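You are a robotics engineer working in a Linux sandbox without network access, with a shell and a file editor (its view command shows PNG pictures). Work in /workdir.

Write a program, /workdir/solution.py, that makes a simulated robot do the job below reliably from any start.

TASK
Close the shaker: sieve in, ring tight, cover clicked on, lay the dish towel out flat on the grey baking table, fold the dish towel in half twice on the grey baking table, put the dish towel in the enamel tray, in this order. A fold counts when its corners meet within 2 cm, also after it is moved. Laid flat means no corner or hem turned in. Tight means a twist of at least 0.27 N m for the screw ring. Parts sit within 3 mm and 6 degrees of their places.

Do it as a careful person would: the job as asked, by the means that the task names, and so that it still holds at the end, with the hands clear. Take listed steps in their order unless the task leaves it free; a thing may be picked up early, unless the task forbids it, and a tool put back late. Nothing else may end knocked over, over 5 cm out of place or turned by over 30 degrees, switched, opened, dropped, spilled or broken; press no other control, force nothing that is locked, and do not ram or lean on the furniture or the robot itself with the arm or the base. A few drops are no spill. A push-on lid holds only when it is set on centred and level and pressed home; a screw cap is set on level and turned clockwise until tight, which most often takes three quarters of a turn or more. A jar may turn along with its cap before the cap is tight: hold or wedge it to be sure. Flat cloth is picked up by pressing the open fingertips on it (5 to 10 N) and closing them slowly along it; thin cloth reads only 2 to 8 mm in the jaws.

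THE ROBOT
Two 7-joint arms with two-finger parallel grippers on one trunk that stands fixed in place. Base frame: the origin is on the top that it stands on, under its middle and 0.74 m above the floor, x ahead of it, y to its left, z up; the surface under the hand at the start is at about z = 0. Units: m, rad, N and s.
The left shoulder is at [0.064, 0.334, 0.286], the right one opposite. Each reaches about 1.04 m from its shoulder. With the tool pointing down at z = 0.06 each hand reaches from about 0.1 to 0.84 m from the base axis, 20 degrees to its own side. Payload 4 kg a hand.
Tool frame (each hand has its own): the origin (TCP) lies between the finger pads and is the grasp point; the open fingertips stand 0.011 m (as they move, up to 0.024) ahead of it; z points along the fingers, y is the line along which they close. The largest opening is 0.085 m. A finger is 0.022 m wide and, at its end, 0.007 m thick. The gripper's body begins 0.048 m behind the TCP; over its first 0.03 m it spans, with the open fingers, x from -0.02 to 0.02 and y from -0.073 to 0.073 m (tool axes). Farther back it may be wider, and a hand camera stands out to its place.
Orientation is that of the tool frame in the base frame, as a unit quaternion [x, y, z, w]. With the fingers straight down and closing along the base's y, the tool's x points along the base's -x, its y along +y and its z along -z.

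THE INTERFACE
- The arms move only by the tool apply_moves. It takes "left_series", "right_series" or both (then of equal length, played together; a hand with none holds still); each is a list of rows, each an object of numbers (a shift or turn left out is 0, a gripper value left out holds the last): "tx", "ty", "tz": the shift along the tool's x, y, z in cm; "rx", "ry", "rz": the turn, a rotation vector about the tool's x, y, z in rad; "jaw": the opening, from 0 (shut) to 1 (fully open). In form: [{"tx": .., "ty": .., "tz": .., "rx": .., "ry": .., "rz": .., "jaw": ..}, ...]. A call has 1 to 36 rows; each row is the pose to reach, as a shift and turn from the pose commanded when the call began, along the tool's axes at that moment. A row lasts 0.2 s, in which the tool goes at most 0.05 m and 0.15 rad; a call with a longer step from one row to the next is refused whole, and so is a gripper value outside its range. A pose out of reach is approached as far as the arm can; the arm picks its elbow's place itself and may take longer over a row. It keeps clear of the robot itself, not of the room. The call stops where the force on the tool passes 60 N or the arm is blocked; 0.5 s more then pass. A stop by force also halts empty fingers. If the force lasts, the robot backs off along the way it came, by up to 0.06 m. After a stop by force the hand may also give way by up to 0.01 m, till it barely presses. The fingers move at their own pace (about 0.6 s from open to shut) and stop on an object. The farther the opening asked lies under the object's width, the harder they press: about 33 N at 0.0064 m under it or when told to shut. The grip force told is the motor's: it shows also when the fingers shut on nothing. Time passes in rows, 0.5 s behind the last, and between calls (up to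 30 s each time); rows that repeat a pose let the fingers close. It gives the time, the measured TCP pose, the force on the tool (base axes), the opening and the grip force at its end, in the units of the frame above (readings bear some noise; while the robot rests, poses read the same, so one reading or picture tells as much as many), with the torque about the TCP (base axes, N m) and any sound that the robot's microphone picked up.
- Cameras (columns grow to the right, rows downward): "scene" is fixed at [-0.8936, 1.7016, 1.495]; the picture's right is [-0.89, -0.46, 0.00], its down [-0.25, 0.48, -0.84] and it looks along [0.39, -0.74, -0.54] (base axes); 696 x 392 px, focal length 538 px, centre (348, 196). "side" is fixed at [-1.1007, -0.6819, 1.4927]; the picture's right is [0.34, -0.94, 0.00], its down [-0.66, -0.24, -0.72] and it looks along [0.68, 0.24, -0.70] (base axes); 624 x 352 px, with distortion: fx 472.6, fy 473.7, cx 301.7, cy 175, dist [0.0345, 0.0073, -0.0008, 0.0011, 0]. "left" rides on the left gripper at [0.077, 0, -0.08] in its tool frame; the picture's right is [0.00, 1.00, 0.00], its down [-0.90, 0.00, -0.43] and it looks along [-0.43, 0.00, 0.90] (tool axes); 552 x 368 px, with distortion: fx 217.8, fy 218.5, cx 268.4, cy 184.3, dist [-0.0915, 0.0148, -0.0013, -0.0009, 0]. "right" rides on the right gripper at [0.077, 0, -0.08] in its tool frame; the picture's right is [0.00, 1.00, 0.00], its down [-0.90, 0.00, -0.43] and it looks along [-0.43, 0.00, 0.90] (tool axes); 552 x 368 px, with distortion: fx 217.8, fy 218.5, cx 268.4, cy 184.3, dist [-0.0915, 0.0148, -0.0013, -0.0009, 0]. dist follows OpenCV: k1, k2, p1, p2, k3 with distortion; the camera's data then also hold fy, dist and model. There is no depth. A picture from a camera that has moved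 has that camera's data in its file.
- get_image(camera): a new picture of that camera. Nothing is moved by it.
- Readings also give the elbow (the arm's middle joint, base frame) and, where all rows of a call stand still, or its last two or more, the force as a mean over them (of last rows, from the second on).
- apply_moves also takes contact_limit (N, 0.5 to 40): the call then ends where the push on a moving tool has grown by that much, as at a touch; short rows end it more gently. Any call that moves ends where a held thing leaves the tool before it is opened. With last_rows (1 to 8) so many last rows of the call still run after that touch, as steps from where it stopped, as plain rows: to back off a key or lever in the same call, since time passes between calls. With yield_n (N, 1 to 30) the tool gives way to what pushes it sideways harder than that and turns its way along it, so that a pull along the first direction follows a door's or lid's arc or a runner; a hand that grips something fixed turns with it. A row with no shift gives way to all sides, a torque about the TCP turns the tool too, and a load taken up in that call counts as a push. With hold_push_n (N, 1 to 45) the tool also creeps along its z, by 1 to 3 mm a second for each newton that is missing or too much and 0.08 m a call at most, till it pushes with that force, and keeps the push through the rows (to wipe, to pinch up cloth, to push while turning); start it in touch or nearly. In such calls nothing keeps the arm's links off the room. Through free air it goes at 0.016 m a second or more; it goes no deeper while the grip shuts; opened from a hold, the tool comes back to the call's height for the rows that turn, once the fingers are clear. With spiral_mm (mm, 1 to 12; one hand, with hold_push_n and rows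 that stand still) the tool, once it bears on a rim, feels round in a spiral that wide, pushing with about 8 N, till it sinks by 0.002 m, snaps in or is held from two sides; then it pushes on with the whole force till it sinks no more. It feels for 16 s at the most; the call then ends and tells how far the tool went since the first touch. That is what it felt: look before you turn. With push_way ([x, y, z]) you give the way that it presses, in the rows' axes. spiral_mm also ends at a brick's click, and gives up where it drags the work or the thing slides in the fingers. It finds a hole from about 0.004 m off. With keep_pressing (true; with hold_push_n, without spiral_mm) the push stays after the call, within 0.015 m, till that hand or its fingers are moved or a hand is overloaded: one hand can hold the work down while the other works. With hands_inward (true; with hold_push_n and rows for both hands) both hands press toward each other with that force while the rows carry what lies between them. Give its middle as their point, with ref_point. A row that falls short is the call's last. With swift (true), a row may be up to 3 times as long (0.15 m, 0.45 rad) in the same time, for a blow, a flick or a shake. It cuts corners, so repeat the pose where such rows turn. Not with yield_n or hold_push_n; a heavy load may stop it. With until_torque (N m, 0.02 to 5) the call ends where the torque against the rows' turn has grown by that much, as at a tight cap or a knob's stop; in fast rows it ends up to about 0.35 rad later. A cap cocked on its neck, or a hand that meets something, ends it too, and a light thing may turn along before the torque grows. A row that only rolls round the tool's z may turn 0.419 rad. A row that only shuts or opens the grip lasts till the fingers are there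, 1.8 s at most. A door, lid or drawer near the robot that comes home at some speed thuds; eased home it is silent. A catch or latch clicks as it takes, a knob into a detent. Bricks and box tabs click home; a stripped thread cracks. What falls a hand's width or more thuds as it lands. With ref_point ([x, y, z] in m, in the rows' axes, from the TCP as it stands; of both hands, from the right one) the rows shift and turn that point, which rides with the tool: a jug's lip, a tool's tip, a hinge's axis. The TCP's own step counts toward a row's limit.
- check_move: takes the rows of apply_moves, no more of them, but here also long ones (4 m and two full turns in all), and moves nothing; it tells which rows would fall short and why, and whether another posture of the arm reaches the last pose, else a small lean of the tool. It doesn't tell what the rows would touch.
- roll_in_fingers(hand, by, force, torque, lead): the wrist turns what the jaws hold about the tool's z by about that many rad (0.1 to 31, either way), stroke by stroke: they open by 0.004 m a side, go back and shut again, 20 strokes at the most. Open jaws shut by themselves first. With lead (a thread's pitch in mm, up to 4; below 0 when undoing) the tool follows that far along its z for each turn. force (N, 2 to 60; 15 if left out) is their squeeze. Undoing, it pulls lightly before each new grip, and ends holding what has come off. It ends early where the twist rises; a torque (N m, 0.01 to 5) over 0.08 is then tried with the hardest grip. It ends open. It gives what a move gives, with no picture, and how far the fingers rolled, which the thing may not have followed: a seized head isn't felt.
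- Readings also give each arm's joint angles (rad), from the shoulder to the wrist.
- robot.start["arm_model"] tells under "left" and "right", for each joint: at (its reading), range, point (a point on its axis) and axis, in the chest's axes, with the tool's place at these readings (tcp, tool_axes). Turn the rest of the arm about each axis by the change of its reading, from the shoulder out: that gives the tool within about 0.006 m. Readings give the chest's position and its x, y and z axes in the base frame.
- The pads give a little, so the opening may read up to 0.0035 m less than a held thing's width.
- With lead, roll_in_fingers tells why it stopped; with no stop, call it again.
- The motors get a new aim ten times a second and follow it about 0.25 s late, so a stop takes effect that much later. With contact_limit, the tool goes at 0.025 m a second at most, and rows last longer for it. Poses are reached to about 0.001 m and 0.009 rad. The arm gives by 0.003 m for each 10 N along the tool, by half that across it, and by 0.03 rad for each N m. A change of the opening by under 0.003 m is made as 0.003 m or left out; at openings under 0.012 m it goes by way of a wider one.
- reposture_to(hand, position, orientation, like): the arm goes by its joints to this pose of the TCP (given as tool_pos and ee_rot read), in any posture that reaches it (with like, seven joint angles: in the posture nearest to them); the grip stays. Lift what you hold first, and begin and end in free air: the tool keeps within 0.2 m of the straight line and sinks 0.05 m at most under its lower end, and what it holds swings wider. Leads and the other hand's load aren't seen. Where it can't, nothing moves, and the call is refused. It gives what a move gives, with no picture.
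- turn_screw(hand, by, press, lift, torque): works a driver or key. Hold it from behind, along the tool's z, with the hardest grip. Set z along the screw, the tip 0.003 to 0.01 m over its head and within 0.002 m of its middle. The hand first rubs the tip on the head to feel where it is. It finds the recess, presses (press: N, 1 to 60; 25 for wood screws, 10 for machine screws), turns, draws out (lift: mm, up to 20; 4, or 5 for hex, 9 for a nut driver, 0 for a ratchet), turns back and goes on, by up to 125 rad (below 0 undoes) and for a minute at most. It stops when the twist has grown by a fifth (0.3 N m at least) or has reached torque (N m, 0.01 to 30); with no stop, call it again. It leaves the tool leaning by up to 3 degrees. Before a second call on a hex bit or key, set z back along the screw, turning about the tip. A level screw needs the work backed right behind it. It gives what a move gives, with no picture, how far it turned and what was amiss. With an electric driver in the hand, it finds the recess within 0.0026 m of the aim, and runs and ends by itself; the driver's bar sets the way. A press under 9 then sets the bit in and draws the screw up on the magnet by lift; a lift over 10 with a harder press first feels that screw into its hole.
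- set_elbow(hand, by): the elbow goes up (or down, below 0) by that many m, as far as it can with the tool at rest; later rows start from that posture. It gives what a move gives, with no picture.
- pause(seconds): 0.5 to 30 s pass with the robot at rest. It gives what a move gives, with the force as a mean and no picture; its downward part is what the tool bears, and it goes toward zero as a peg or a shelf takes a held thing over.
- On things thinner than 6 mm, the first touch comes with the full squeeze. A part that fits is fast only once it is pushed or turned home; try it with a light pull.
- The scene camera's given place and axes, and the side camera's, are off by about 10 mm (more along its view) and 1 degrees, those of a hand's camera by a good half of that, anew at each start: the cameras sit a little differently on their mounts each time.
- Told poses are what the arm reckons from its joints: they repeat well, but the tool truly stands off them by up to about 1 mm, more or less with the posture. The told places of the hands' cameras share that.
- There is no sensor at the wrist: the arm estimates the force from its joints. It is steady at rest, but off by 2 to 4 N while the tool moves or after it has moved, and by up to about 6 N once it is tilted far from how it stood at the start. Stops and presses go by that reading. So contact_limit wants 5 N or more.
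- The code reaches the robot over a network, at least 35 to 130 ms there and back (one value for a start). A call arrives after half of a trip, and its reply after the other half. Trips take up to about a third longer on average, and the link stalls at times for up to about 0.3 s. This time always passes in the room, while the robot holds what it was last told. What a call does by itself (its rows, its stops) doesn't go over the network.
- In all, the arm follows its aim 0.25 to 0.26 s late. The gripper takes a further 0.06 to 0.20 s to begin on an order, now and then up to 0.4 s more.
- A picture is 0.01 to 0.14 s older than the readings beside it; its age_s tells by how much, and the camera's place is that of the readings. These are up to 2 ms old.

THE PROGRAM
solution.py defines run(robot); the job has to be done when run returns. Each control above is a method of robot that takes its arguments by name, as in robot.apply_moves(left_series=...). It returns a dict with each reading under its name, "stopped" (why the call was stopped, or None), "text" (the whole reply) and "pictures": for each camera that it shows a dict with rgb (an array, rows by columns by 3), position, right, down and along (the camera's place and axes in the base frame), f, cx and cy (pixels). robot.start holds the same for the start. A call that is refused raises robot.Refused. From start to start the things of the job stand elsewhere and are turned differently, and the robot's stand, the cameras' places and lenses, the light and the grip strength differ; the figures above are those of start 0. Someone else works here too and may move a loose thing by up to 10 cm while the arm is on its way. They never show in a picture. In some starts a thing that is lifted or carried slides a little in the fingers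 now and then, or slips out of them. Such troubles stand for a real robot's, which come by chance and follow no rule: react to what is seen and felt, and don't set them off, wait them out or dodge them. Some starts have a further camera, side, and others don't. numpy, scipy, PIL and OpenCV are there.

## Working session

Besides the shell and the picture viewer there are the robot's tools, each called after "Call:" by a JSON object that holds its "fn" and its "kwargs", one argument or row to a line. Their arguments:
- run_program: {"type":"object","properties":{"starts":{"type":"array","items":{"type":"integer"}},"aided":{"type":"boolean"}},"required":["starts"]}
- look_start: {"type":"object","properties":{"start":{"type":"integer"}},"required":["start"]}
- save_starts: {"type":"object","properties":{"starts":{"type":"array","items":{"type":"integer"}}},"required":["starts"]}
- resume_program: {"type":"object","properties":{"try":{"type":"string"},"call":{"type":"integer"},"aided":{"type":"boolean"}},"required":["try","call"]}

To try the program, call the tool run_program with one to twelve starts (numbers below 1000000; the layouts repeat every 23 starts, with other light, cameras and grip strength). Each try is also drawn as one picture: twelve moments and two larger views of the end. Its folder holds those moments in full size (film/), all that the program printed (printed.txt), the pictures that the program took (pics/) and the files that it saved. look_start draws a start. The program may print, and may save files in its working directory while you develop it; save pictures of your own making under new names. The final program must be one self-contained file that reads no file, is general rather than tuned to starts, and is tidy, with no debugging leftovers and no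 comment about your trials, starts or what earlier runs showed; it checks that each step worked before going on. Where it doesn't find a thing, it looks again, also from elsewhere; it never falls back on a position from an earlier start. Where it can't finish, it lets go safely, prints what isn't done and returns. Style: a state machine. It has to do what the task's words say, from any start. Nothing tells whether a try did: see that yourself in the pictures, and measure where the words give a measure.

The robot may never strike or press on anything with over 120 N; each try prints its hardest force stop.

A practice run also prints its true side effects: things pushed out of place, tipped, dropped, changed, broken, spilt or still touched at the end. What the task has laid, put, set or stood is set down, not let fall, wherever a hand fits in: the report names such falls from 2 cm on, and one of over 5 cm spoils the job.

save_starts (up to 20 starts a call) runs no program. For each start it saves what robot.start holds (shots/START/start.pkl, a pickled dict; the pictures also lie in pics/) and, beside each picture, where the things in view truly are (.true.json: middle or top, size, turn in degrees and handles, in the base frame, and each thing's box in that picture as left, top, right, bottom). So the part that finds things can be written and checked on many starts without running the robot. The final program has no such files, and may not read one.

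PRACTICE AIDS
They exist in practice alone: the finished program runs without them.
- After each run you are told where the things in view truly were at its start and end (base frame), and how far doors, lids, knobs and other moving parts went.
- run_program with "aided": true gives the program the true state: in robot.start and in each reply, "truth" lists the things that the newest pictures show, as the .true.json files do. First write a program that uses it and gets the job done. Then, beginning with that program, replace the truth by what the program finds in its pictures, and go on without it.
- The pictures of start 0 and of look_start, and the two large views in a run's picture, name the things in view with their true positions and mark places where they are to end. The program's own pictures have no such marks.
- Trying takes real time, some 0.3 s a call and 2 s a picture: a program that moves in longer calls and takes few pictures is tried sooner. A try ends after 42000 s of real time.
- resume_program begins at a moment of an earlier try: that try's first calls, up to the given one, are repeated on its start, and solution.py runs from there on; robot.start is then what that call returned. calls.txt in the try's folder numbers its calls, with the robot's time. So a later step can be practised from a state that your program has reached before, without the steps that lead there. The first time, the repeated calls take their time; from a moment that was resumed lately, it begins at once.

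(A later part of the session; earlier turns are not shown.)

```bash
cd /workdir; for s in 200 202 204 205 206 209 210 211 207; do echo "=== $s"; grep -E "VARIANT|GAPS|STAGG|FAILED|BEND|STATE (first fold|second fold|put away|crease|take out)" runs/140_start$s/log.txt | awk '/STATE crease/{f=1} /VARIANT/{print} f' | grep -v "edge is not in view" | grep -v "too near" | cut -c1-200 | uniq | head -40; done
```

```text
=== 200
VARIANT 0.035 0.037
STATE crease call 111 t 191.2
GAPS shut (310 -245 1) (324 247 1) (639 241 5) (653 -243 9) 01:492 32:484 03:343 12:315 02:586 13:590 0.99
GAPS lifted (310 -245 1) (324 247 1) (633 241 16) (653 -242 9) 01:492 32:483 03:343 12:309 02:583 13:589 0.98
GAPS survey (310 -245 1) (324 247 1) (658 244 4) (653 -242 9) 01:492 32:486 03:343 12:334 02:600 13:589 1.0
GAPS survey (289 -246 1) (304 247 1) (642 242 4) (631 -245 9) 01:493 32:487 03:342 12:338 02:602 13:590 1.0
GAPS survey (292 -246 1) (305 246 1) (641 242 4) (634 -248 9) 01:492 32:490 03:342 12:336 02:599 13:593 1.0
STATE first fold call 140 t 227.9
GAPS shut (299 -223 2) (304 239 1) (640 238 3) (624 -227 7) 01:462 32:465 03:325 12:336 02:573 13:565 0.95
GAPS lifted (295 -214 11) (304 239 1) (640 238 3) (621 -223 13) 01:453 32:461 03:326 12:336 02:568 13:560 0.94
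GAPS hover (301 150 36) (303 217 1) (639 215 4) (627 138 37) 01:75 32:84 03:326 12:336 02:345 13:335 0.51
GAPS landed (298 182 14) (301 219 1) (636 229 5) (627 174 16) 01:39 32:56 03:329 12:335 02:341 13:329 0.52
GAPS open (300 208 23) (300 219 1) (636 229 4) (634 219 11) 01:24 32:12 03:334 12:336 02:337 13:334 0.52
GAPS stroked (300 208 23) (300 219 1) (636 229 4) (635 220 8) 01:24 32:9 03:335 12:336 02:337 13:335 0.52
BEND {'left': 0.0017}
GAPS dressed (291 227 10) (295 225 1) (632 232 4) (619 229 11) 01:10 32:15 03:328 12:337 02:341 13:324 0.5
GAPS survey (291 227 10) (295 225 1) (632 232 4) (619 229 11) 01:10 32:15 03:328 12:337 02:341 13:324 0.5
STATE second fold call 169 t 263.4
GAPS survey (291 227 10) (295 225 1) (632 232 4) (619 229 11) 01:10 32:15 03:328 12:337 02:341 13:324 0.5
STATE second fold call 173 t 266.1
GAPS survey (291 227 10) (295 225 1) (632 232 4) (619 229 11) 01:10 32:15 03:328 12:337 02:341 13:324 0.5
STATE second fold call 177 t 269.0
GAPS survey (291 227 10) (295 225 1) (632 232 4) (619 229 11) 01:10 32:15 03:328 12:337 02:341 13:324 0.5
STATE second fold call 181 t 271.6
GAPS survey (291 227 10) (295 225 1) (632 232 4) (619 229 11) 01:10 32:15 03:328 12:337 02:341 13:324 0.5
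STATE second fold call 185 t 274.5
GAPS survey (291 227 10) (295 225 1) (632 232 4) (619 229 11) 01:10 32:15 03:328 12:337 02:341 13:324 0.5
STATE second fold call 189 t 277.2
GAPS survey (291 227 10) (295 225 1) (632 232 4) (619 229 11) 01:10 32:15 03:328 12:337 02:341 13:324 0.5
STATE second fold call 193 t 279.9
GAPS shut (301 234 7) (304 233 1) (605 217 12) (602 216 22) 01:6 32:10 03:301 12:301 02:304 13:299 0.46
GAPS lifted (301 235 7) (304 233 1) (598 218 22) (593 216 32) 01:6 32:11 03:293 12:295 02:297 13:291 0.44
GAPS hover (300 234 7) (303 233 1) (348 220 46) (342 219 53) 01:6 32:9 03:64 12:64 02:63 13:66 0.25
GAPS landed (303 237 11) (307 236 1) (341 232 25) (335 231 31) 01:10 32:8 03:38 12:41 02:40 13:41 0.24
GAPS open (303 238 10) (306 236 1) (355 240 11) (332 234 33) 01:9 32:32 03:37 12:50 02:52 13:41 0.24
GAPS stroked (302 238 3) (306 236 1) (356 240 12) (305 240 9) 01:4 32:51 03:7 12:51 02:54 13:9 0.25
BEND {'left': 0.0}
GAPS dressed (302 238 3) (306 236 1) (356 240 12) (304 241 5) 01:4 32:52 03:4 12:51 02:54 13:6 0.25
GAPS survey (302 238 3) (306 236 1) (356 240 12) (304 241 5) 01:4 32:52 03:4 12:51 02:54 13:6 0.25
STAGGER left 23 [[327, 235], [306, 240], [304, 237]] [299, 238, 0] [[1.0, -0.02, 0.0], [-0.032, -0.999, 0.0]]
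=== 202
VARIANT 0.035 0.025
STATE crease call 370 t 563.4
GAPS shut (292 -221 2) (323 262 1) (617 255 2) (629 -232 1) 01:483 32:487 03:337 12:294 02:576 13:581 0.97
GAPS lifted (292 -221 2) (323 262 1) (611 255 10) (629 -232 2) 01:483 32:487 03:337 12:288 02:573 13:581 0.96
GAPS survey (292 -221 2) (323 262 1) (647 254 1) (629 -232 1) 01:483 32:486 03:337 12:324 02:593 13:581 0.98
STATE first fold call 383 t 578.4
GAPS shut (296 -191 1) (322 255 1) (652 248 1) (626 -196 6) 01:446 32:444 03:330 12:330 02:565 13:543 0.94
GAPS lifted (294 -183 8) (322 255 1) (652 248 1) (625 -192 13) 01:438 32:440 03:331 12:330 02:560 13:540 0.93
GAPS hover (303 155 35) (328 214 1) (658 202 1) (631 150 38) 01:72 32:69 03:328 12:330 02:359 13:311 0.51
GAPS landed (318 189 11) (330 219 1) (665 209 1) (648 175 14) 01:33 32:40 03:330 12:335 02:347 13:321 0.5
GAPS open (317 168 11) (330 220 1) (664 210 1) (651 157 7) 01:54 32:54 03:334 12:334 02:349 13:327 0.5
GAPS stroked (317 168 11) (330 220 1) (664 210 1) (651 157 7) 01:54 32:54 03:334 12:334 02:349 13:327 0.5
BEND {'left': 0.0}
GAPS dressed (317 168 11) (331 220 1) (664 210 1) (651 157 7) 01:54 32:54 03:334 12:333 02:349 13:326 0.5
GAPS survey (317 168 11) (331 220 1) (664 210 1) (651 157 7) 01:54 32:54 03:334 12:333 02:349 13:326 0.5
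STATE second fold call 413 t 619.2
GAPS shut (324 168 11) (338 221 1) (632 209 1) (629 148 27) 01:55 32:66 03:306 12:294 02:310 13:301 0.46
GAPS lifted (324 169 11) (338 221 1) (625 211 11) (623 148 35) 01:54 32:67 03:300 12:287 02:303 13:296 0.45
GAPS hover (323 169 14) (338 221 1) (389 215 36) (380 152 59) 01:55 32:67 03:74 12:62 02:83 13:99 0.25
GAPS landed (318 169 14) (333 223 1) (361 224 14) (349 162 38) 01:57 32:67 03:39 12:30 02:69 13:73 0.26
GAPS open (317 165 6) (333 224 1) (357 217 40) (321 162 16) 01:61 32:69 03:11 12:46 02:73 13:64 0.26
GAPS stroked (318 160 9) (333 225 1) (330 223 15) (319 161 10) 01:67 32:63 03:1 12:14 02:64 13:66 0.26
BEND {'left': 0.0}
GAPS dressed (318 160 8) (332 225 1) (331 222 14) (319 161 10) 01:66 32:62 03:2 12:13 02:63 13:65 0.26
GAPS survey (318 160 8) (332 225 1) (331 222 14) (319 161 10) 01:66 32:62 03:2 12:13 02:63 13:65 0.26
STAGGER left 10 [[331, 226], [336, 223], [330, 216]] [322, 223, 0] [[1.0, 0.001, 0.0], [-0.028, -1.0, 0.0]]
STATE put away call 447 t 666.9
GAPS shut (327 140 7) (340 206 1) (340 201 15) (328 141 9) 01:67 32:61 03:2 12:14 02:62 13:66 0.25
GAPS towed (218 -504 9) (285 -527 13) (274 -524 19) (214 -505 10) 01:70 32:63 03:4 12:12 02:60 13:74 0.24
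GAPS survey (218 -503 9) (285 -527 13) (274 -524 19) (214 -504 10) 01:71 32:63 03:4 12:12 02:60 13:74 0.26
STAGGER right 7 [[279, -524], [285, -527], [285, -526]] [287, -514, 0] [[-0.178, -0.984, 0.0], [-0.992, 0.129, 0.0]]
STATE take out call 460 t 698.9
=== 204
VARIANT 0.035 0.037
STATE crease call 134 t 225.6
GAPS shut (318 -273 3) (319 215 1) (633 220 1) (655 -263 17) 01:488 32:483 03:337 12:314 02:585 13:584 0.97
GAPS lifted (318 -273 3) (319 215 1) (624 221 11) (657 -261 17) 01:488 32:483 03:339 12:305 02:581 13:584 0.96
GAPS survey (318 -273 3) (319 215 1) (653 223 1) (657 -261 17) 01:488 32:484 03:339 12:334 02:598 13:584 0.98
STATE first fold call 147 t 238.2
FAILED first fold a pose was out of reach
GAPS survey (318 -273 3) (319 215 1) (653 223 1) (657 -261 17) 01:488 32:484 03:339 12:334 02:598 13:584 0.98
FAILED inspect half the corners do not meet
GAPS survey (318 -273 3) (319 215 1) (653 223 1) (657 -261 17) 01:488 32:484 03:339 12:334 02:598 13:584 0.98
BEND {'right': 0.0013}
GAPS survey (319 -273 4) (319 215 1) (653 223 1) (657 -261 18) 01:488 32:484 03:338 12:334 02:597 13:584 0.98
GAPS survey (319 -274 4) (319 215 1) (657 223 1) (656 -261 18) 01:489 32:484 03:337 12:338 02:601 13:583 0.99
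STATE crease call 194 t 296.2
GAPS shut (319 -270 3) (326 219 1) (636 217 1) (656 -262 18) 01:489 32:479 03:337 12:310 02:581 13:583 0.96
GAPS lifted (319 -270 3) (326 219 1) (627 219 12) (656 -261 18) 01:489 32:480 03:337 12:301 02:577 13:582 0.96
GAPS survey (319 -270 3) (326 219 1) (657 221 1) (656 -261 18) 01:489 32:482 03:337 12:331 02:596 13:582 0.98
GAPS survey (319 -271 4) (326 218 1) (664 222 1) (655 -262 18) 01:489 32:484 03:336 12:338 02:601 13:582 0.98
GAPS shut (335 -256 10) (339 204 2) (651 223 1) (633 -263 18) 01:460 32:486 03:298 12:312 02:573 13:552 0.96
GAPS taut (266 -241 378) (267 234 372) (215 248 53) (287 -228 48) 01:475 32:481 03:330 12:323 02:589 13:564 0.12
GAPS laid (623 -240 21) (629 231 18) (302 240 3) (350 -222 1) 01:471 32:464 03:274 12:327 02:577 13:532 0.97
GAPS survey (661 -243 1) (638 236 11) (302 240 3) (350 -222 1) 01:479 32:464 03:311 12:336 02:601 13:541 1.0
BEND {'left': 0.0016}
BEND {'right': 0.0}
GAPS survey (652 -255 1) (642 235 1) (297 231 4) (341 -233 1) 01:490 32:466 03:311 12:345 02:601 13:556 1.0
GAPS shut (640 -236 1) (630 218 2) (315 234 4) (353 -229 1) 01:454 32:464 03:287 12:315 02:571 13:525 0.99
GAPS taut (687 -228 370) (688 227 371) (681 250 73) (714 -229 83) 01:455 32:480 03:288 12:298 02:562 13:539 0.15
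GAPS laid (330 -225 13) (332 225 13) (648 253 1) (633 -228 23) 01:450 32:481 03:303 12:317 02:574 13:543 0.97
GAPS survey (307 -239 1) (318 233 17) (648 253 1) (632 -227 23) 01:472 32:480 03:325 12:330 02:598 13:556 0.99
BEND {'right': 0.0016}
BEND {'left': 0.0019}
GAPS survey (306 -238 1) (301 247 10) (644 256 1) (648 -239 1) 01:485 32:495 03:342 12:343 02:598 13:597 1.0
GAPS survey (307 -237 1) (307 246 10) (648 258 1) (648 -238 1) 01:483 32:496 03:341 12:341 02:601 13:592 1.0
STATE crease call 351 t 509.0
GAPS shut (307 -236 1) (311 249 10) (625 252 1) (650 -236 1) 01:485 32:488 03:343 12:314 02:582 13:591 0.99
GAPS lifted (307 -236 1) (311 249 10) (618 253 13) (651 -234 1) 01:485 32:488 03:344 12:307 02:579 13:590 0.98
GAPS survey (307 -236 1) (311 249 10) (650 254 1) (651 -234 1) 01:485 32:488 03:344 12:339 02:598 13:590 1.0
STATE first fold call 364 t 521.8
GAPS shut (323 -209 21) (308 244 10) (650 253 1) (645 -207 4) 01:453 32:460 03:322 12:342 02:566 13:563 0.94
GAPS lifted (322 -203 31) (308 244 10) (650 253 1) (641 -202 10) 01:447 32:455 03:319 12:342 02:562 13:556 0.93
=== 205
VARIANT 0.028 0.037
STATE crease call 115 t 205.2
GAPS shut (653 -246 3) (646 229 14) (328 258 4) (312 -230 3) 01:475 32:488 03:341 12:319 02:599 13:567 0.98
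GAPS lifted (654 -244 1) (643 229 14) (328 258 4) (312 -230 3) 01:473 32:488 03:342 12:316 02:598 13:566 0.97
FAILED crease the left fingers did not get the right layers (0.3 mm)
GAPS survey (654 -244 1) (650 243 1) (328 258 4) (312 -230 3) 01:487 32:488 03:342 12:322 02:598 13:581 0.98
GAPS survey (652 -247 1) (661 244 1) (323 255 4) (310 -233 3) 01:491 32:488 03:342 12:338 02:600 13:592 0.99
STATE first fold call 138 t 236.8
GAPS shut (646 -218 9) (661 244 1) (319 251 4) (328 -212 13) 01:462 32:463 03:318 12:342 02:571 13:564 0.95
GAPS lifted (645 -220 17) (661 242 1) (319 252 4) (324 -207 22) 01:462 32:459 03:321 12:342 02:573 13:561 0.95
GAPS hover (654 157 36) (637 222 1) (294 214 4) (330 170 45) 01:75 32:70 03:324 12:343 02:365 13:314 0.51
GAPS landed (631 188 16) (624 245 1) (289 214 4) (312 196 22) 01:59 32:34 03:319 12:336 02:343 13:316 0.5
GAPS open (622 223 37) (624 244 1) (287 215 3) (306 214 14) 01:41 32:21 03:316 12:338 02:336 13:319 0.5
GAPS stroked (624 244 11) (624 245 1) (287 215 3) (306 214 14) 01:10 32:21 03:319 12:338 02:338 13:319 0.5
BEND {'left': 0.0017}
GAPS dressed (624 244 11) (624 245 1) (287 215 4) (298 220 7) 01:10 32:12 03:326 12:338 02:338 13:327 0.5
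GAPS survey (624 244 11) (624 245 1) (287 215 4) (298 220 7) 01:10 32:12 03:326 12:338 02:338 13:327 0.5
STATE second fold call 168 t 276.9
GAPS survey (624 244 11) (624 245 1) (287 215 4) (298 220 7) 01:10 32:12 03:326 12:338 02:338 13:327 0.5
STATE second fold call 172 t 279.8
GAPS shut (597 223 26) (602 237 1) (287 211 4) (298 216 8) 01:29 32:12 03:299 12:316 02:311 13:304 0.48
GAPS lifted (591 224 38) (617 234 1) (287 211 4) (298 216 8) 01:46 32:12 03:294 12:330 02:306 13:319 0.48
GAPS hover (333 208 59) (554 115 1) (287 211 4) (298 216 8) 01:246 32:12 03:62 12:283 02:71 13:275 0.31
GAPS landed (311 207 39) (548 117 1) (285 211 2) (294 215 9) 01:256 32:12 03:35 12:279 02:45 13:272 0.31
GAPS open (295 217 6) (550 117 1) (285 211 2) (293 215 5) 01:273 32:9 03:3 12:281 02:12 13:275 0.31
GAPS stroked (295 217 6) (550 117 1) (285 211 3) (293 215 5) 01:273 32:9 03:3 12:281 02:12 13:275 0.31
BEND {'left': 0.0}
GAPS dressed (289 211 4) (550 117 1) (285 211 3) (294 216 3) 01:277 32:10 03:7 12:281 02:4 13:274 0.31
GAPS survey (289 211 4) (550 117 1) (285 211 3) (294 216 3) 01:277 32:10 03:7 12:281 02:4 13:274 0.31
FAILED inspect quarter the corners do not meet
GAPS survey (289 211 4) (550 117 1) (285 211 3) (294 216 3) 01:277 32:10 03:7 12:281 02:4 13:274 0.31
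GAPS shut (281 206 5) (534 95 1) (277 204 4) (285 209 3) 01:276 32:9 03:5 12:279 02:4 13:273 0.3
GAPS hang (478 362 210) (507 387 221) (425 279 401) (414 290 389) 01:39 32:19 03:203 12:225 02:214 13:215 0.11
GAPS survey (482 -47 15) (525 -18 10) (471 -328 1) (415 -254 14) 01:52 32:93 03:217 12:314 02:281 13:260 0.27
GAPS shut (488 -24 1) (524 -39 1) (474 -325 1) (416 -251 10) 01:39 32:94 03:238 12:290 02:301 13:238 0.26
GAPS hang (509 -302 193) (470 -304 606) (433 -326 297) (438 -416 78) 01:414 32:236 03:176 12:311 02:131 13:540 0.14
GAPS survey (482 145 1) (469 382 15) (397 135 5) (476 -109 7) 01:237 32:256 03:254 12:257 02:85 13:491 0.33
GAPS shut (482 145 1) (469 383 15) (397 135 5) (476 -93 22) 01:238 32:241 03:239 12:258 02:85 13:476 0.33
GAPS taut (262 -104 119) (265 261 369) (258 104 112) (269 -271 388) 01:442 32:465 03:316 12:301 02:208 13:532 0.19
GAPS laid (383 -124 1) (583 258 12) (335 102 6) (580 -266 31) 01:431 32:442 03:244 12:293 02:231 13:524 0.55
=== 206
VARIANT 0.035 0.025
STATE crease call 270 t 470.2
GAPS shut (310 -214 1) (306 278 2) (622 271 1) (651 -210 6) 01:492 32:481 03:341 12:316 02:576 13:597 0.97
GAPS lifted (310 -214 1) (306 278 2) (618 270 13) (652 -208 6) 01:492 32:479 03:342 12:312 02:573 13:596 0.96
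GAPS survey (310 -214 1) (306 278 2) (643 274 1) (652 -208 6) 01:492 32:482 03:342 12:337 02:590 13:596 0.98
STATE first fold call 283 t 482.3
GAPS shut (313 -185 2) (302 270 2) (643 274 1) (643 -172 7) 01:455 32:446 03:330 12:341 02:565 13:558 0.93
GAPS lifted (311 -178 11) (302 270 2) (643 274 1) (641 -170 12) 01:448 32:444 03:330 12:341 02:560 13:555 0.92
GAPS hover (305 147 36) (301 207 2) (643 213 1) (636 149 36) 01:69 32:73 03:331 12:342 02:346 13:341 0.5
GAPS landed (301 178 13) (300 208 2) (640 227 1) (632 189 13) 01:31 32:40 03:331 12:340 02:342 13:332 0.5
GAPS open (302 205 15) (300 208 1) (639 228 1) (625 200 32) 01:14 32:44 03:323 12:339 02:338 13:326 0.51
GAPS stroked (302 205 15) (300 208 1) (639 228 1) (628 216 26) 01:14 32:29 03:326 12:339 02:338 13:329 0.51
BEND {'left': 0.0015}
GAPS dressed (302 210 12) (300 209 2) (639 228 1) (628 215 27) 01:10 32:31 03:326 12:339 02:337 13:329 0.51
GAPS survey (302 210 12) (300 209 2) (639 228 1) (628 215 27) 01:10 32:31 03:326 12:339 02:337 13:329 0.51
STATE second fold call 313 t 519.4
GAPS survey (302 210 12) (300 209 2) (639 228 1) (628 215 27) 01:10 32:31 03:326 12:339 02:337 13:329 0.51
STATE second fold call 317 t 522.8
GAPS survey (302 210 12) (300 209 2) (639 228 1) (628 215 27) 01:10 32:31 03:326 12:339 02:337 13:329 0.51
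STATE second fold call 321 t 525.4
GAPS survey (302 210 12) (300 209 2) (639 228 1) (628 215 27) 01:10 32:31 03:326 12:339 02:337 13:329 0.51
STATE second fold call 325 t 528.5
GAPS survey (302 210 12) (300 209 2) (639 228 1) (628 215 27) 01:10 32:31 03:326 12:339 02:337 13:329 0.51
STATE second fold call 329 t 531.4
GAPS survey (302 210 12) (300 209 2) (639 228 1) (628 215 27) 01:10 32:31 03:326 12:339 02:337 13:329 0.51
< truncated lines 183-188 >
...28 215 27) 01:10 32:31 03:326 12:339 02:337 13:329 0.51
STATE second fold call 345 t 542.6
GAPS survey (302 210 12) (300 209 2) (639 228 1) (628 215 27) 01:10 32:31 03:326 12:339 02:337 13:329 0.51
STATE second fold call 349 t 545.2
GAPS survey (302 210 12) (300 209 2) (639 228 1) (628 215 27) 01:10 32:31 03:326 12:339 02:337 13:329 0.51
STATE second fold call 353 t 547.9
GAPS survey (302 210 12) (300 209 2) (639 228 1) (628 215 27) 01:10 32:31 03:326 12:339 02:337 13:329 0.51
STATE second fold call 357 t 550.5
GAPS survey (302 210 12) (300 209 2) (639 228 1) (628 215 27) 01:10 32:31 03:326 12:339 02:337 13:329 0.51
STATE second fold call 361 t 553.3
=== 209
VARIANT 0.028 0.037
STATE crease call 146 t 245.1
GAPS shut (638 -237 2) (617 232 5) (312 266 3) (300 -225 3) 01:469 32:491 03:338 12:306 02:599 13:556 0.97
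GAPS lifted (638 -236 2) (611 234 14) (312 266 3) (301 -225 3) 01:470 32:491 03:337 12:300 02:598 13:553 0.96
GAPS survey (638 -236 2) (632 240 1) (312 266 3) (301 -225 3) 01:476 32:491 03:337 12:321 02:598 13:570 0.97
GAPS survey (637 -237 2) (642 242 1) (307 263 3) (300 -229 3) 01:479 32:492 03:337 12:335 02:599 13:582 0.99
STATE first fold call 168 t 273.4
GAPS shut (631 -225 1) (642 237 1) (301 254 3) (302 -203 4) 01:462 32:457 03:329 12:341 02:581 13:556 0.94
GAPS lifted (633 -213 4) (642 237 1) (301 254 3) (301 -197 13) 01:450 32:451 03:332 12:341 02:572 13:552 0.94
GAPS hover (634 151 25) (651 199 1) (311 227 3) (301 172 36) 01:56 32:64 03:333 12:341 02:332 13:352 0.5
GAPS landed (641 164 14) (659 210 2) (314 232 3) (316 198 15) 01:50 32:36 03:326 12:345 02:334 13:343 0.49
GAPS open (639 207 38) (658 208 1) (315 232 2) (319 223 17) 01:41 32:17 03:321 12:343 02:326 13:339 0.5
GAPS stroked (646 218 28) (659 208 1) (315 232 2) (319 223 17) 01:31 32:17 03:327 12:344 02:332 13:340 0.5
BEND {'left': 0.0}
GAPS dressed (646 218 28) (659 208 1) (315 232 2) (320 224 16) 01:31 32:16 03:326 12:344 02:332 13:339 0.5
GAPS survey (646 218 28) (659 208 1) (315 232 2) (320 224 16) 01:31 32:16 03:326 12:344 02:332 13:339 0.5
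STATE second fold call 196 t 306.5
GAPS shut (617 213 27) (637 195 16) (320 225 2) (326 216 16) 01:29 32:17 03:291 12:318 02:298 13:311 0.47
GAPS lifted (613 219 37) (631 198 25) (320 225 2) (325 216 17) 01:30 32:18 03:288 12:313 02:295 13:306 0.47
GAPS hover (350 238 49) (372 215 42) (320 225 2) (325 217 16) 01:32 32:16 03:46 12:66 02:57 13:53 0.26
GAPS landed (337 236 32) (354 212 29) (321 224 2) (327 219 13) 01:29 32:13 03:27 12:44 02:36 13:32 0.26
GAPS open (325 238 14) (358 212 40) (320 224 2) (325 220 13) 01:49 32:12 03:18 12:55 02:19 13:43 0.26
GAPS stroked (325 238 14) (342 218 29) (320 224 2) (325 220 13) 01:30 32:12 03:18 12:35 02:19 13:23 0.27
BEND {'left': 0.0008}
GAPS dressed (324 237 11) (335 230 24) (320 224 2) (325 219 11) 01:18 32:11 03:18 12:27 02:16 13:19 0.27
GAPS survey (324 237 11) (335 230 24) (320 224 2) (325 219 11) 01:18 32:11 03:18 12:27 02:16 13:19 0.27
STAGGER left 16 [[331, 236], [332, 234], [323, 223]] [323, 234, 0] [[0.995, -0.102, 0.0], [-0.098, -0.995, 0.0]]
STATE put away call 231 t 356.5
GAPS shut (327 219 12) (338 209 24) (323 206 2) (328 201 11) 01:19 32:11 03:18 12:26 02:16 13:18 0.25
GAPS towed (321 -543 17) (309 -549 25) (320 -540 5) (314 -540 14) 01:15 32:10 03:8 12:24 02:12 13:15 0.25
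GAPS survey (321 -543 17) (309 -549 25) (320 -540 5) (314 -540 14) 01:15 32:10 03:8 12:24 02:12 13:15 0.26
STAGGER right 8 [[315, -547], [319, -539], [319, -539]] [320, -539, 0] [[-0.364, -0.931, 0.0], [-0.943, 0.332, 0.0]]
STATE take out call 244 t 387.5
GAPS shut (308 -549 17) (293 -558 25) (308 -546 6) (301 -546 14) 01:19 32:10 03:8 12:27 02:11 13:18 0.25
GAPS hang (518 324 292) (540 319 504) (485 278 320) (467 368 202) 01:213 32:149 03:112 12:196 02:63 13:314 0.11
GAPS survey (530 -130 11) (512 -293 1) (467 -245 1) (508 -33 7) 01:164 32:216 03:99 12:65 02:131 13:260 0.29
GAPS shut (529 -130 11) (513 -292 1) (467 -243 1) (518 -40 17) 01:163 32:209 03:90 12:67 02:129 13:252 0.3
GAPS hang (377 -330 330) (503 -396 100) (509 -334 240) (468 -288 591) 01:270 32:356 03:279 12:153 02:159 13:503 0.13
GAPS survey (431 110 13) (527 -103 9) (509 77 2) (470 407 19) 01:233 32:332 03:299 12:181 02:85 13:513 0.41
GAPS shut (432 109 12) (526 -87 24) (510 77 2) (469 407 19) 01:217 32:332 03:300 12:166 02:84 13:497 0.42
=== 210
VARIANT 0.035 0.025
STATE crease call 174 t 245.2
GAPS shut (645 -248 6) (616 243 2) (309 246 6) (303 -238 10) 01:491 32:484 03:342 12:307 02:597 13:573 0.98
GAPS lifted (646 -246 6) (608 244 13) (308 245 6) (304 -238 10) 01:491 32:483 03:342 12:300 02:596 13:569 0.97
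GAPS survey (646 -246 6) (643 245 1) (308 245 6) (303 -238 10) 01:491 32:483 03:343 12:335 02:596 13:590 0.99
STATE first fold call 187 t 257.1
GAPS shut (643 -219 2) (646 240 1) (307 239 6) (336 -207 11) 01:459 32:446 03:307 12:339 02:568 13:544 0.93
GAPS lifted (640 -211 8) (644 237 1) (304 240 6) (335 -201 20) 01:448 32:442 03:305 12:340 02:562 13:536 0.92
GAPS hover (635 149 33) (623 210 1) (284 198 6) (328 154 43) 01:69 32:72 03:307 12:339 02:355 13:303 0.51
GAPS landed (621 178 9) (619 211 1) (278 208 6) (316 175 23) 01:34 32:53 03:305 12:341 02:344 13:305 0.51
GAPS open (621 208 13) (620 211 1) (279 208 6) (302 202 28) 01:12 32:32 03:319 12:341 02:342 13:319 0.51
GAPS stroked (621 211 7) (620 211 1) (278 208 4) (299 211 5) 01:6 32:21 03:322 12:342 02:343 13:321 0.51
BEND {'left': 0.0018}
GAPS dressed (621 211 7) (620 211 1) (279 208 6) (305 204 3) 01:6 32:26 03:316 12:341 02:342 13:315 0.51
GAPS survey (621 211 7) (620 211 1) (279 208 6) (305 204 3) 01:6 32:26 03:316 12:341 02:342 13:315 0.51
STATE second fold call 217 t 297.2
GAPS shut (595 203 19) (594 207 2) (286 210 6) (312 207 3) 01:17 32:26 03:283 12:308 02:309 13:282 0.47
GAPS lifted (585 205 29) (587 205 3) (280 212 6) (305 208 3) 01:26 32:25 03:281 12:307 02:305 13:282 0.47
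GAPS hover (337 201 53) (342 201 28) (280 212 6) (305 208 3) 01:25 32:25 03:59 12:66 02:74 13:45 0.26
GAPS landed (315 216 33) (323 216 10) (278 214 7) (302 210 2) 01:24 32:24 03:34 12:45 02:45 13:23 0.25
GAPS open (293 221 33) (347 218 12) (279 216 6) (303 212 2) 01:58 32:24 03:33 12:68 02:30 13:45 0.25
GAPS stroked (276 224 19) (348 217 12) (279 216 6) (303 212 2) 01:72 32:24 03:34 12:69 02:15 13:46 0.25
BEND {'left': 0.0024}
GAPS dressed (271 228 2) (348 234 13) (277 218 5) (295 223 2) 01:78 32:18 03:24 12:73 02:12 13:55 0.27
GAPS survey (271 228 2) (348 234 13) (277 218 5) (295 223 2) 01:78 32:18 03:24 12:73 02:12 13:55 0.27
STAGGER left 26 [[256, 204], [270, 226], [268, 223]] [261, 220, 0] [[1.0, -0.005, 0.0], [0.053, -0.999, 0.0]]
STATE put away call 251 t 344.0
GAPS shut (280 208 1) (358 213 12) (286 195 5) (304 201 2) 01:78 32:19 03:25 12:74 02:14 13:56 0.25
GAPS towed (263 -532 5) (258 -614 16) (249 -540 7) (252 -552 7) 01:82 32:12 03:22 12:75 02:16 13:62 0.25
GAPS survey (263 -532 5) (258 -614 16) (250 -540 7) (252 -552 7) 01:82 32:12 03:22 12:74 02:15 13:62 0.27
STAGGER right 12 [[260, -527], [262, -539], [255, -530]] [267, -533, 0] [[-0.145, -0.989, 0.0], [-1.0, 0.032, 0.0]]
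STATE take out call 264 t 371.4
GAPS shut (243 -533 5) (237 -616 15) (229 -541 7) (231 -553 7) 01:83 32:12 03:23 12:75 02:16 13:63 0.27
GAPS shut (205 -532 5) (206 -609 16) (194 -538 7) (197 -549 6) 01:77 32:11 03:18 12:72 02:12 13:61 0.22
GAPS hang (541 323 580) (517 321 566) (524 357 586) (525 355 590) 01:27 32:4 03:37 12:41 02:38 13:42 0.08
FAILED take out the towel is not in view
GAPS survey (532 -205 1) (542 -257 1) (471 -205 1) (490 -221 1) 01:52 32:24 03:44 12:88 02:61 13:63 0.13
GAPS shut (533 -195 1) (551 -262 1) (469 -202 1) (488 -218 1) 01:69 32:24 03:50 12:101 02:64 13:76 0.14
GAPS hang (457 318 613) (522 357 170) (458 386 38) (472 381 287) 01:449 32:249 03:332 12:149 02:579 13:129 0.09
GAPS survey (477 -366 24) (494 10 9) (386 126 6) (624 -124 4) 01:376 32:345 03:283 12:158 02:500 13:186 0.43
=== 211
VARIANT 0.028 0.025
STATE crease call 283 t 470.9
GAPS shut (653 -245 1) (630 242 2) (316 244 2) (316 -243 2) 01:487 32:487 03:337 12:314 02:593 13:577 0.98
GAPS lifted (654 -244 1) (624 242 13) (316 244 2) (316 -243 2) 01:487 32:487 03:338 12:308 02:593 13:574 0.97
GAPS survey (654 -244 1) (651 245 7) (316 244 2) (316 -243 2) 01:489 32:487 03:338 12:335 02:593 13:591 0.99
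STATE first fold call 296 t 483.7
GAPS shut (661 -223 1) (657 233 7) (318 236 2) (317 -211 2) 01:456 32:447 03:344 12:339 02:573 13:559 0.94
GAPS lifted (661 -222 3) (657 233 7) (318 236 2) (316 -206 13) 01:455 32:442 03:345 12:339 02:572 13:555 0.93
GAPS hover (655 148 28) (657 203 7) (317 207 2) (309 156 38) 01:58 32:62 03:346 12:340 02:344 13:352 0.51
GAPS landed (665 172 6) (659 207 6) (319 211 2) (319 188 13) 01:35 32:25 03:346 12:340 02:348 13:340 0.49
GAPS open (664 205 19) (660 206 6) (319 211 2) (324 217 21) 01:13 32:20 03:340 12:341 02:345 13:336 0.5
GAPS stroked (664 205 19) (660 206 6) (319 211 2) (324 217 21) 01:13 32:20 03:340 12:341 02:345 13:336 0.5
BEND {'left': 0.0017}
GAPS dressed (663 208 18) (660 206 6) (317 212 1) (320 219 19) 01:12 32:19 03:343 12:343 02:346 13:340 0.5
GAPS survey (663 208 18) (660 206 6) (317 212 1) (320 219 19) 01:12 32:19 03:343 12:343 02:346 13:340 0.5
STATE second fold call 326 t 521.6
GAPS survey (663 208 18) (660 206 6) (317 212 1) (320 219 19) 01:12 32:19 03:343 12:343 02:346 13:340 0.5
STATE second fold call 333 t 536.5
GAPS survey (663 208 18) (660 206 6) (317 212 1) (320 219 19) 01:12 32:19 03:343 12:343 02:346 13:340 0.5
STATE second fold call 341 t 552.2
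GAPS survey (663 208 18) (660 206 6) (317 212 1) (320 219 19) 01:12 32:19 03:343 12:343 02:346 13:340 0.5
STATE second fold call 349 t 568.0
GAPS survey (663 208 18) (660 206 6) (317 212 1) (320 219 19) 01:12 32:19 03:343 12:343 02:346 13:340 0.5
STATE second fold call 357 t 583.8
GAPS survey (663 208 18) (660 206 6) (317 212 1) (320 219 19) 01:12 32:19 03:343 12:343 02:346 13:340 0.5
STATE second fold call 364 t 598.8
GAPS survey (663 208 18) (660 206 6) (317 212 1) (320 219 19) 01:12 32:19 03:343 12:343 02:346 13:340 0.5
STATE second fold call 372 t 614.9
GAPS survey (663 208 18) (660 206 6) (317 212 1) (320 219 19) 01:12 32:19 03:343 12:343 02:346 13:340 0.5
STATE second fold call 380 t 630.8
GAPS survey (663 208 18) (660 206 6) (317 212 1) (320 219 19) 01:12 32:19 03:343 12:343 02:346 13:340 0.5
STATE second fold call 388 t 646.6
GAPS survey (663 208 18) (660 206 6) (317 212 1) (320 219 19) 01:12 32:19 03:343 12:343 02:346 13:340 0.5
STATE second fold call 396 t 662.4
GAPS survey (663 208 18) (660 206 6) (317 212 1) (320 219 19) 01:12 32:19 03:343 12:343 02:346 13:340 0.5
STATE second fold call 403 t 677.3
GAPS survey (663 208 18) (660 206 6) (317 212 1) (320 219 19) 01:12 32:19 03:343 12:343 02:346 13:340 0.5
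STATE second fold call 411 t 693.3
GAPS survey (663 208 18) (660 206 6) (317 212 1) (320 219 19) 01:12 32:19 03:343 12:343 02:346 13:340 0.5
STATE second fold call 419 t 709.1
=== 207
VARIANT 0.028 0.025
STATE crease call 152 t 245.5
GAPS shut (318 -247 4) (313 245 1) (623 242 18) (657 -235 2) 01:492 32:478 03:339 12:310 02:576 13:590 0.99
GAPS lifted (318 -247 4) (313 245 1) (615 242 28) (657 -235 2) 01:492 32:479 03:339 12:303 02:572 13:590 0.98
GAPS survey (318 -247 4) (313 245 1) (647 245 5) (657 -235 2) 01:492 32:480 03:339 12:334 02:591 13:590 1.0
STATE first fold call 165 t 257.7
GAPS shut (332 -224 15) (308 237 1) (648 243 4) (656 -209 1) 01:461 32:452 03:324 12:340 02:563 13:565 0.95
GAPS lifted (327 -217 28) (308 237 1) (648 243 4) (654 -205 9) 01:455 32:448 03:327 12:340 02:561 13:561 0.94
FAILED first fold a pose was out of reach
GAPS survey (305 -133 13) (327 218 1) (669 208 4) (636 -105 12) 01:351 32:314 03:332 12:342 02:498 13:447 0.75
FAILED inspect half the corners do not meet
GAPS survey (305 -133 13) (327 218 1) (669 208 4) (636 -105 12) 01:351 32:314 03:332 12:342 02:498 13:447 0.75
GAPS shut (337 -149 12) (353 200 1) (693 194 3) (652 -115 2) 01:349 32:311 03:316 12:340 02:494 13:434 0.73
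GAPS hang (414 361 335) (537 360 193) (404 314 310) (475 305 618) 01:187 32:316 03:294 12:183 02:54 13:433 0.13
GAPS survey (466 -63 1) (614 0 7) (373 -98 4) (479 -375 26) 01:160 32:297 03:313 12:260 02:99 13:399 0.31
GAPS shut (472 -62 1) (607 -15 19) (375 -98 5) (479 -375 27) 01:144 32:296 03:314 12:246 02:103 13:382 0.32
GAPS hang (414 -291 248) (473 -288 630) (370 -286 332) (459 -412 131) 01:386 32:253 03:174 12:315 02:94 13:514 0.15
GAPS survey (441 147 1) (475 384 49) (422 217 1) (448 -118 3) 01:244 32:336 03:265 12:181 02:72 13:504 0.45
GAPS shut (441 147 1) (475 384 50) (421 216 1) (448 -102 3) 01:244 32:319 03:249 12:183 02:71 13:489 0.45
GAPS taut (232 -65 171) (270 269 396) (227 83 117) (266 -274 373) 01:404 32:441 03:292 12:338 02:157 13:543 0.21
GAPS laid (428 -33 1) (580 268 38) (339 84 3) (583 -271 16) 01:339 32:430 03:284 12:305 02:147 13:539 0.52
GAPS survey (420 -48 1) (648 224 1) (340 83 2) (594 -274 3) 01:354 32:438 03:285 12:338 02:153 13:500 0.55
GAPS shut (420 -60 1) (627 232 2) (355 78 4) (600 -268 14) 01:357 32:424 03:275 12:312 02:152 13:500 0.55
GAPS taut (385 -235 109) (305 177 47) (266 223 373) (270 -224 381) 01:424 32:447 03:295 12:331 02:541 13:523 0.12
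GAPS laid (508 -116 1) (345 164 1) (625 221 19) (624 -223 26) 01:323 32:444 03:159 12:286 02:357 13:477 0.69
GAPS survey (509 -116 2) (345 163 1) (647 220 1) (634 -233 17) 01:323 32:453 03:171 12:307 02:363 13:490 0.72
GAPS shut (520 -116 1) (336 170 1) (639 200 1) (641 -229 15) 01:340 32:429 03:166 12:304 02:337 13:502 0.71
GAPS taut (702 -127 133) (737 186 67) (688 214 370) (675 -217 376) 01:321 32:431 03:260 12:308 02:415 13:511 0.14
GAPS laid (608 -136 2) (638 208 12) (330 212 14) (327 -211 27) 01:345 32:423 03:291 12:308 02:445 13:522 0.81
GAPS survey (608 -136 2) (638 208 13) (305 222 4) (300 -216 15) 01:345 32:438 03:318 12:333 02:469 13:542 0.85
GAPS shut (602 -131 2) (628 213 12) (318 209 2) (303 -212 5) 01:345 32:421 03:309 12:310 02:443 13:535 0.85
GAPS taut (328 -218 63) (291 226 47) (263 220 369) (275 -212 375) 01:445 32:432 03:316 12:323 02:538 13:547 0.09
GAPS laid (383 -239 1) (330 221 1) (624 217 13) (630 -213 19) 01:463 32:430 03:249 12:294 02:515 13:527 0.85
GAPS survey (384 -239 1) (331 222 1) (647 237 6) (642 -216 1) 01:464 32:453 03:259 12:316 02:543 13:537 0.88
GAPS shut (383 -239 1) (346 227 1) (642 219 1) (637 -211 1) 01:467 32:430 03:255 12:296 02:526 13:525 0.9
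GAPS taut (724 -111 96) (729 220 82) (690 215 371) (683 -211 370) 01:331 32:426 03:294 12:291 02:427 13:520 0.14
GAPS laid (629 -132 3) (644 223 14) (332 212 12) (327 -207 17) 01:355 32:419 03:311 12:312 02:454 13:534 0.88
GAPS survey (629 -133 3) (644 223 14) (315 225 15) (313 -196 12) 01:356 32:421 03:322 12:329 02:476 13:533 0.89
GAPS shut (618 -129 3) (630 227 14) (326 218 25) (299 -188 10) 01:356 32:407 03:324 12:304 02:454 13:530 0.88
GAPS taut (300 -214 45) (283 231 64) (266 229 389) (289 -208 379) 01:445 32:437 03:334 12:325 02:561 13:540 0.1
```

```bash
cd /workdir; cat dev/mont.py; for s in 200 202 209 210; do echo == $s; grep -B8 "STAGGER" runs/140_start$s/log.txt | grep -E " pic |STAGG" | cut -c1-100; ls runs/140_start$s | grep -E "dressed|stroked|open|landed" | grep png | tr '\n' ' '; done
```

```text
import sys,cv2,numpy as np,os
def mont(files,out,cols=2,scale=1.0,crop=None):
    ims=[]
    for f in files:
        im=cv2.imread(f) if isinstance(f,str) else f
        if crop: im=im[crop[1]:crop[3],crop[0]:crop[2]]
        im=cv2.resize(im,None,fx=scale,fy=scale,interpolation=cv2.INTER_CUBIC if scale>1 else cv2.INTER_AREA)
        if isinstance(f,str): cv2.putText(im,os.path.basename(os.path.dirname(f))[-12:]+'/'+os.path.basename(f)[:-4],(4,14),0,0.45,(0,255,255),1)
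        ims.append(im)
    H=max(i.shape[0] for i in ims);W=max(i.shape[1] for i in ims)
    rows=(len(ims)+cols-1)//cols
    o=np.zeros((H*rows,W*cols,3),np.uint8)
    for k,i in enumerate(ims):
        o[(k//cols)*H:(k//cols)*H+i.shape[0],(k%cols)*W:(k%cols)*W+i.shape[1]]=i
    cv2.imwrite(out,o)
if __name__=='__main__':
    mont([f for f in sys.argv[4:] if '*' not in f],sys.argv[1],int(sys.argv[2]),float(sys.argv[3]))
== 200
223 pic p223l
224 pic p224r
226 pic p226l
STAGGER left 23 [[327, 235], [306, 240], [304, 237]] [299, 238, 0] [[1.0, -0.02, 0.0], [-0.032, -0.9
237 pic p237r
239 pic p239r
STAGGER right 7 [[262, -552], [262, -545], [261, -545]] [262, -545, 0] [[0.31, -0.951, 0.0], [-0.937
p154llanded.png p156lopen.png p158lstroked.png p166ldressed.png p208llanded.png p210lopen.png p212lstroked.png p219ldressed.png == 202
443 pic p443l
444 pic p444r
446 pic p446l
STAGGER left 10 [[331, 226], [336, 223], [330, 216]] [322, 223, 0] [[1.0, 0.001, 0.0], [-0.028, -1.0
457 pic p457r
459 pic p459r
STAGGER right 7 [[279, -524], [285, -527], [285, -526]] [287, -514, 0] [[-0.178, -0.984, 0.0], [-0.9
p398llanded.png p400lopen.png p402lstroked.png p409ldressed.png p428llanded.png p430lopen.png p432lstroked.png p439ldressed.png == 209
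227 pic p227l
228 pic p228r
230 pic p230l
STAGGER left 16 [[331, 236], [332, 234], [323, 223]] [323, 234, 0] [[0.995, -0.102, 0.0], [-0.098, -
241 pic p241r
243 pic p243r
STAGGER right 8 [[315, -547], [319, -539], [319, -539]] [320, -539, 0] [[-0.364, -0.931, 0.0], [-0.9
p182llanded.png p184lopen.png p186lstroked.png p193ldressed.png p211llanded.png p213lopen.png p215lstroked.png p223ldressed.png == 210
247 pic p247l
248 pic p248r
250 pic p250l
STAGGER left 26 [[256, 204], [270, 226], [268, 223]] [261, 220, 0] [[1.0, -0.005, 0.0], [0.053, -0.9
261 pic p261r
263 pic p263r
STAGGER right 12 [[260, -527], [262, -539], [255, -530]] [267, -533, 0] [[-0.145, -0.989, 0.0], [-1.
p202llanded.png p204lopen.png p206lstroked.png p213ldressed.png p232llanded.png p234lopen.png p236lstroked.png p243ldressed.png 
```

```bash
cd /workdir/runs; python3 ../dev/mont.py /tmp/a.png 3 1.0 140_start200/p226l.png 140_start210/p250l.png 140_start209/p230l.png 140_start200/p239r.png 140_start210/p263r.png 140_start202/p446l.png 140_start202/p400lopen.png 140_start202/p402lstroked.png 140_start202/p398llanded.png; python3 ../dev/mont.py /tmp/b.png 3 1.0 140_start200/p208llanded.png 140_start200/p210lopen.png 140_start200/p212lstroked.png 140_start210/p232llanded.png 140_start210/p234lopen.png 140_start210/p236lstroked.png 140_start209/p211llanded.png 140_start209/p213lopen.png 140_start209/p215lstroked.png
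```

```text
(no output)
```

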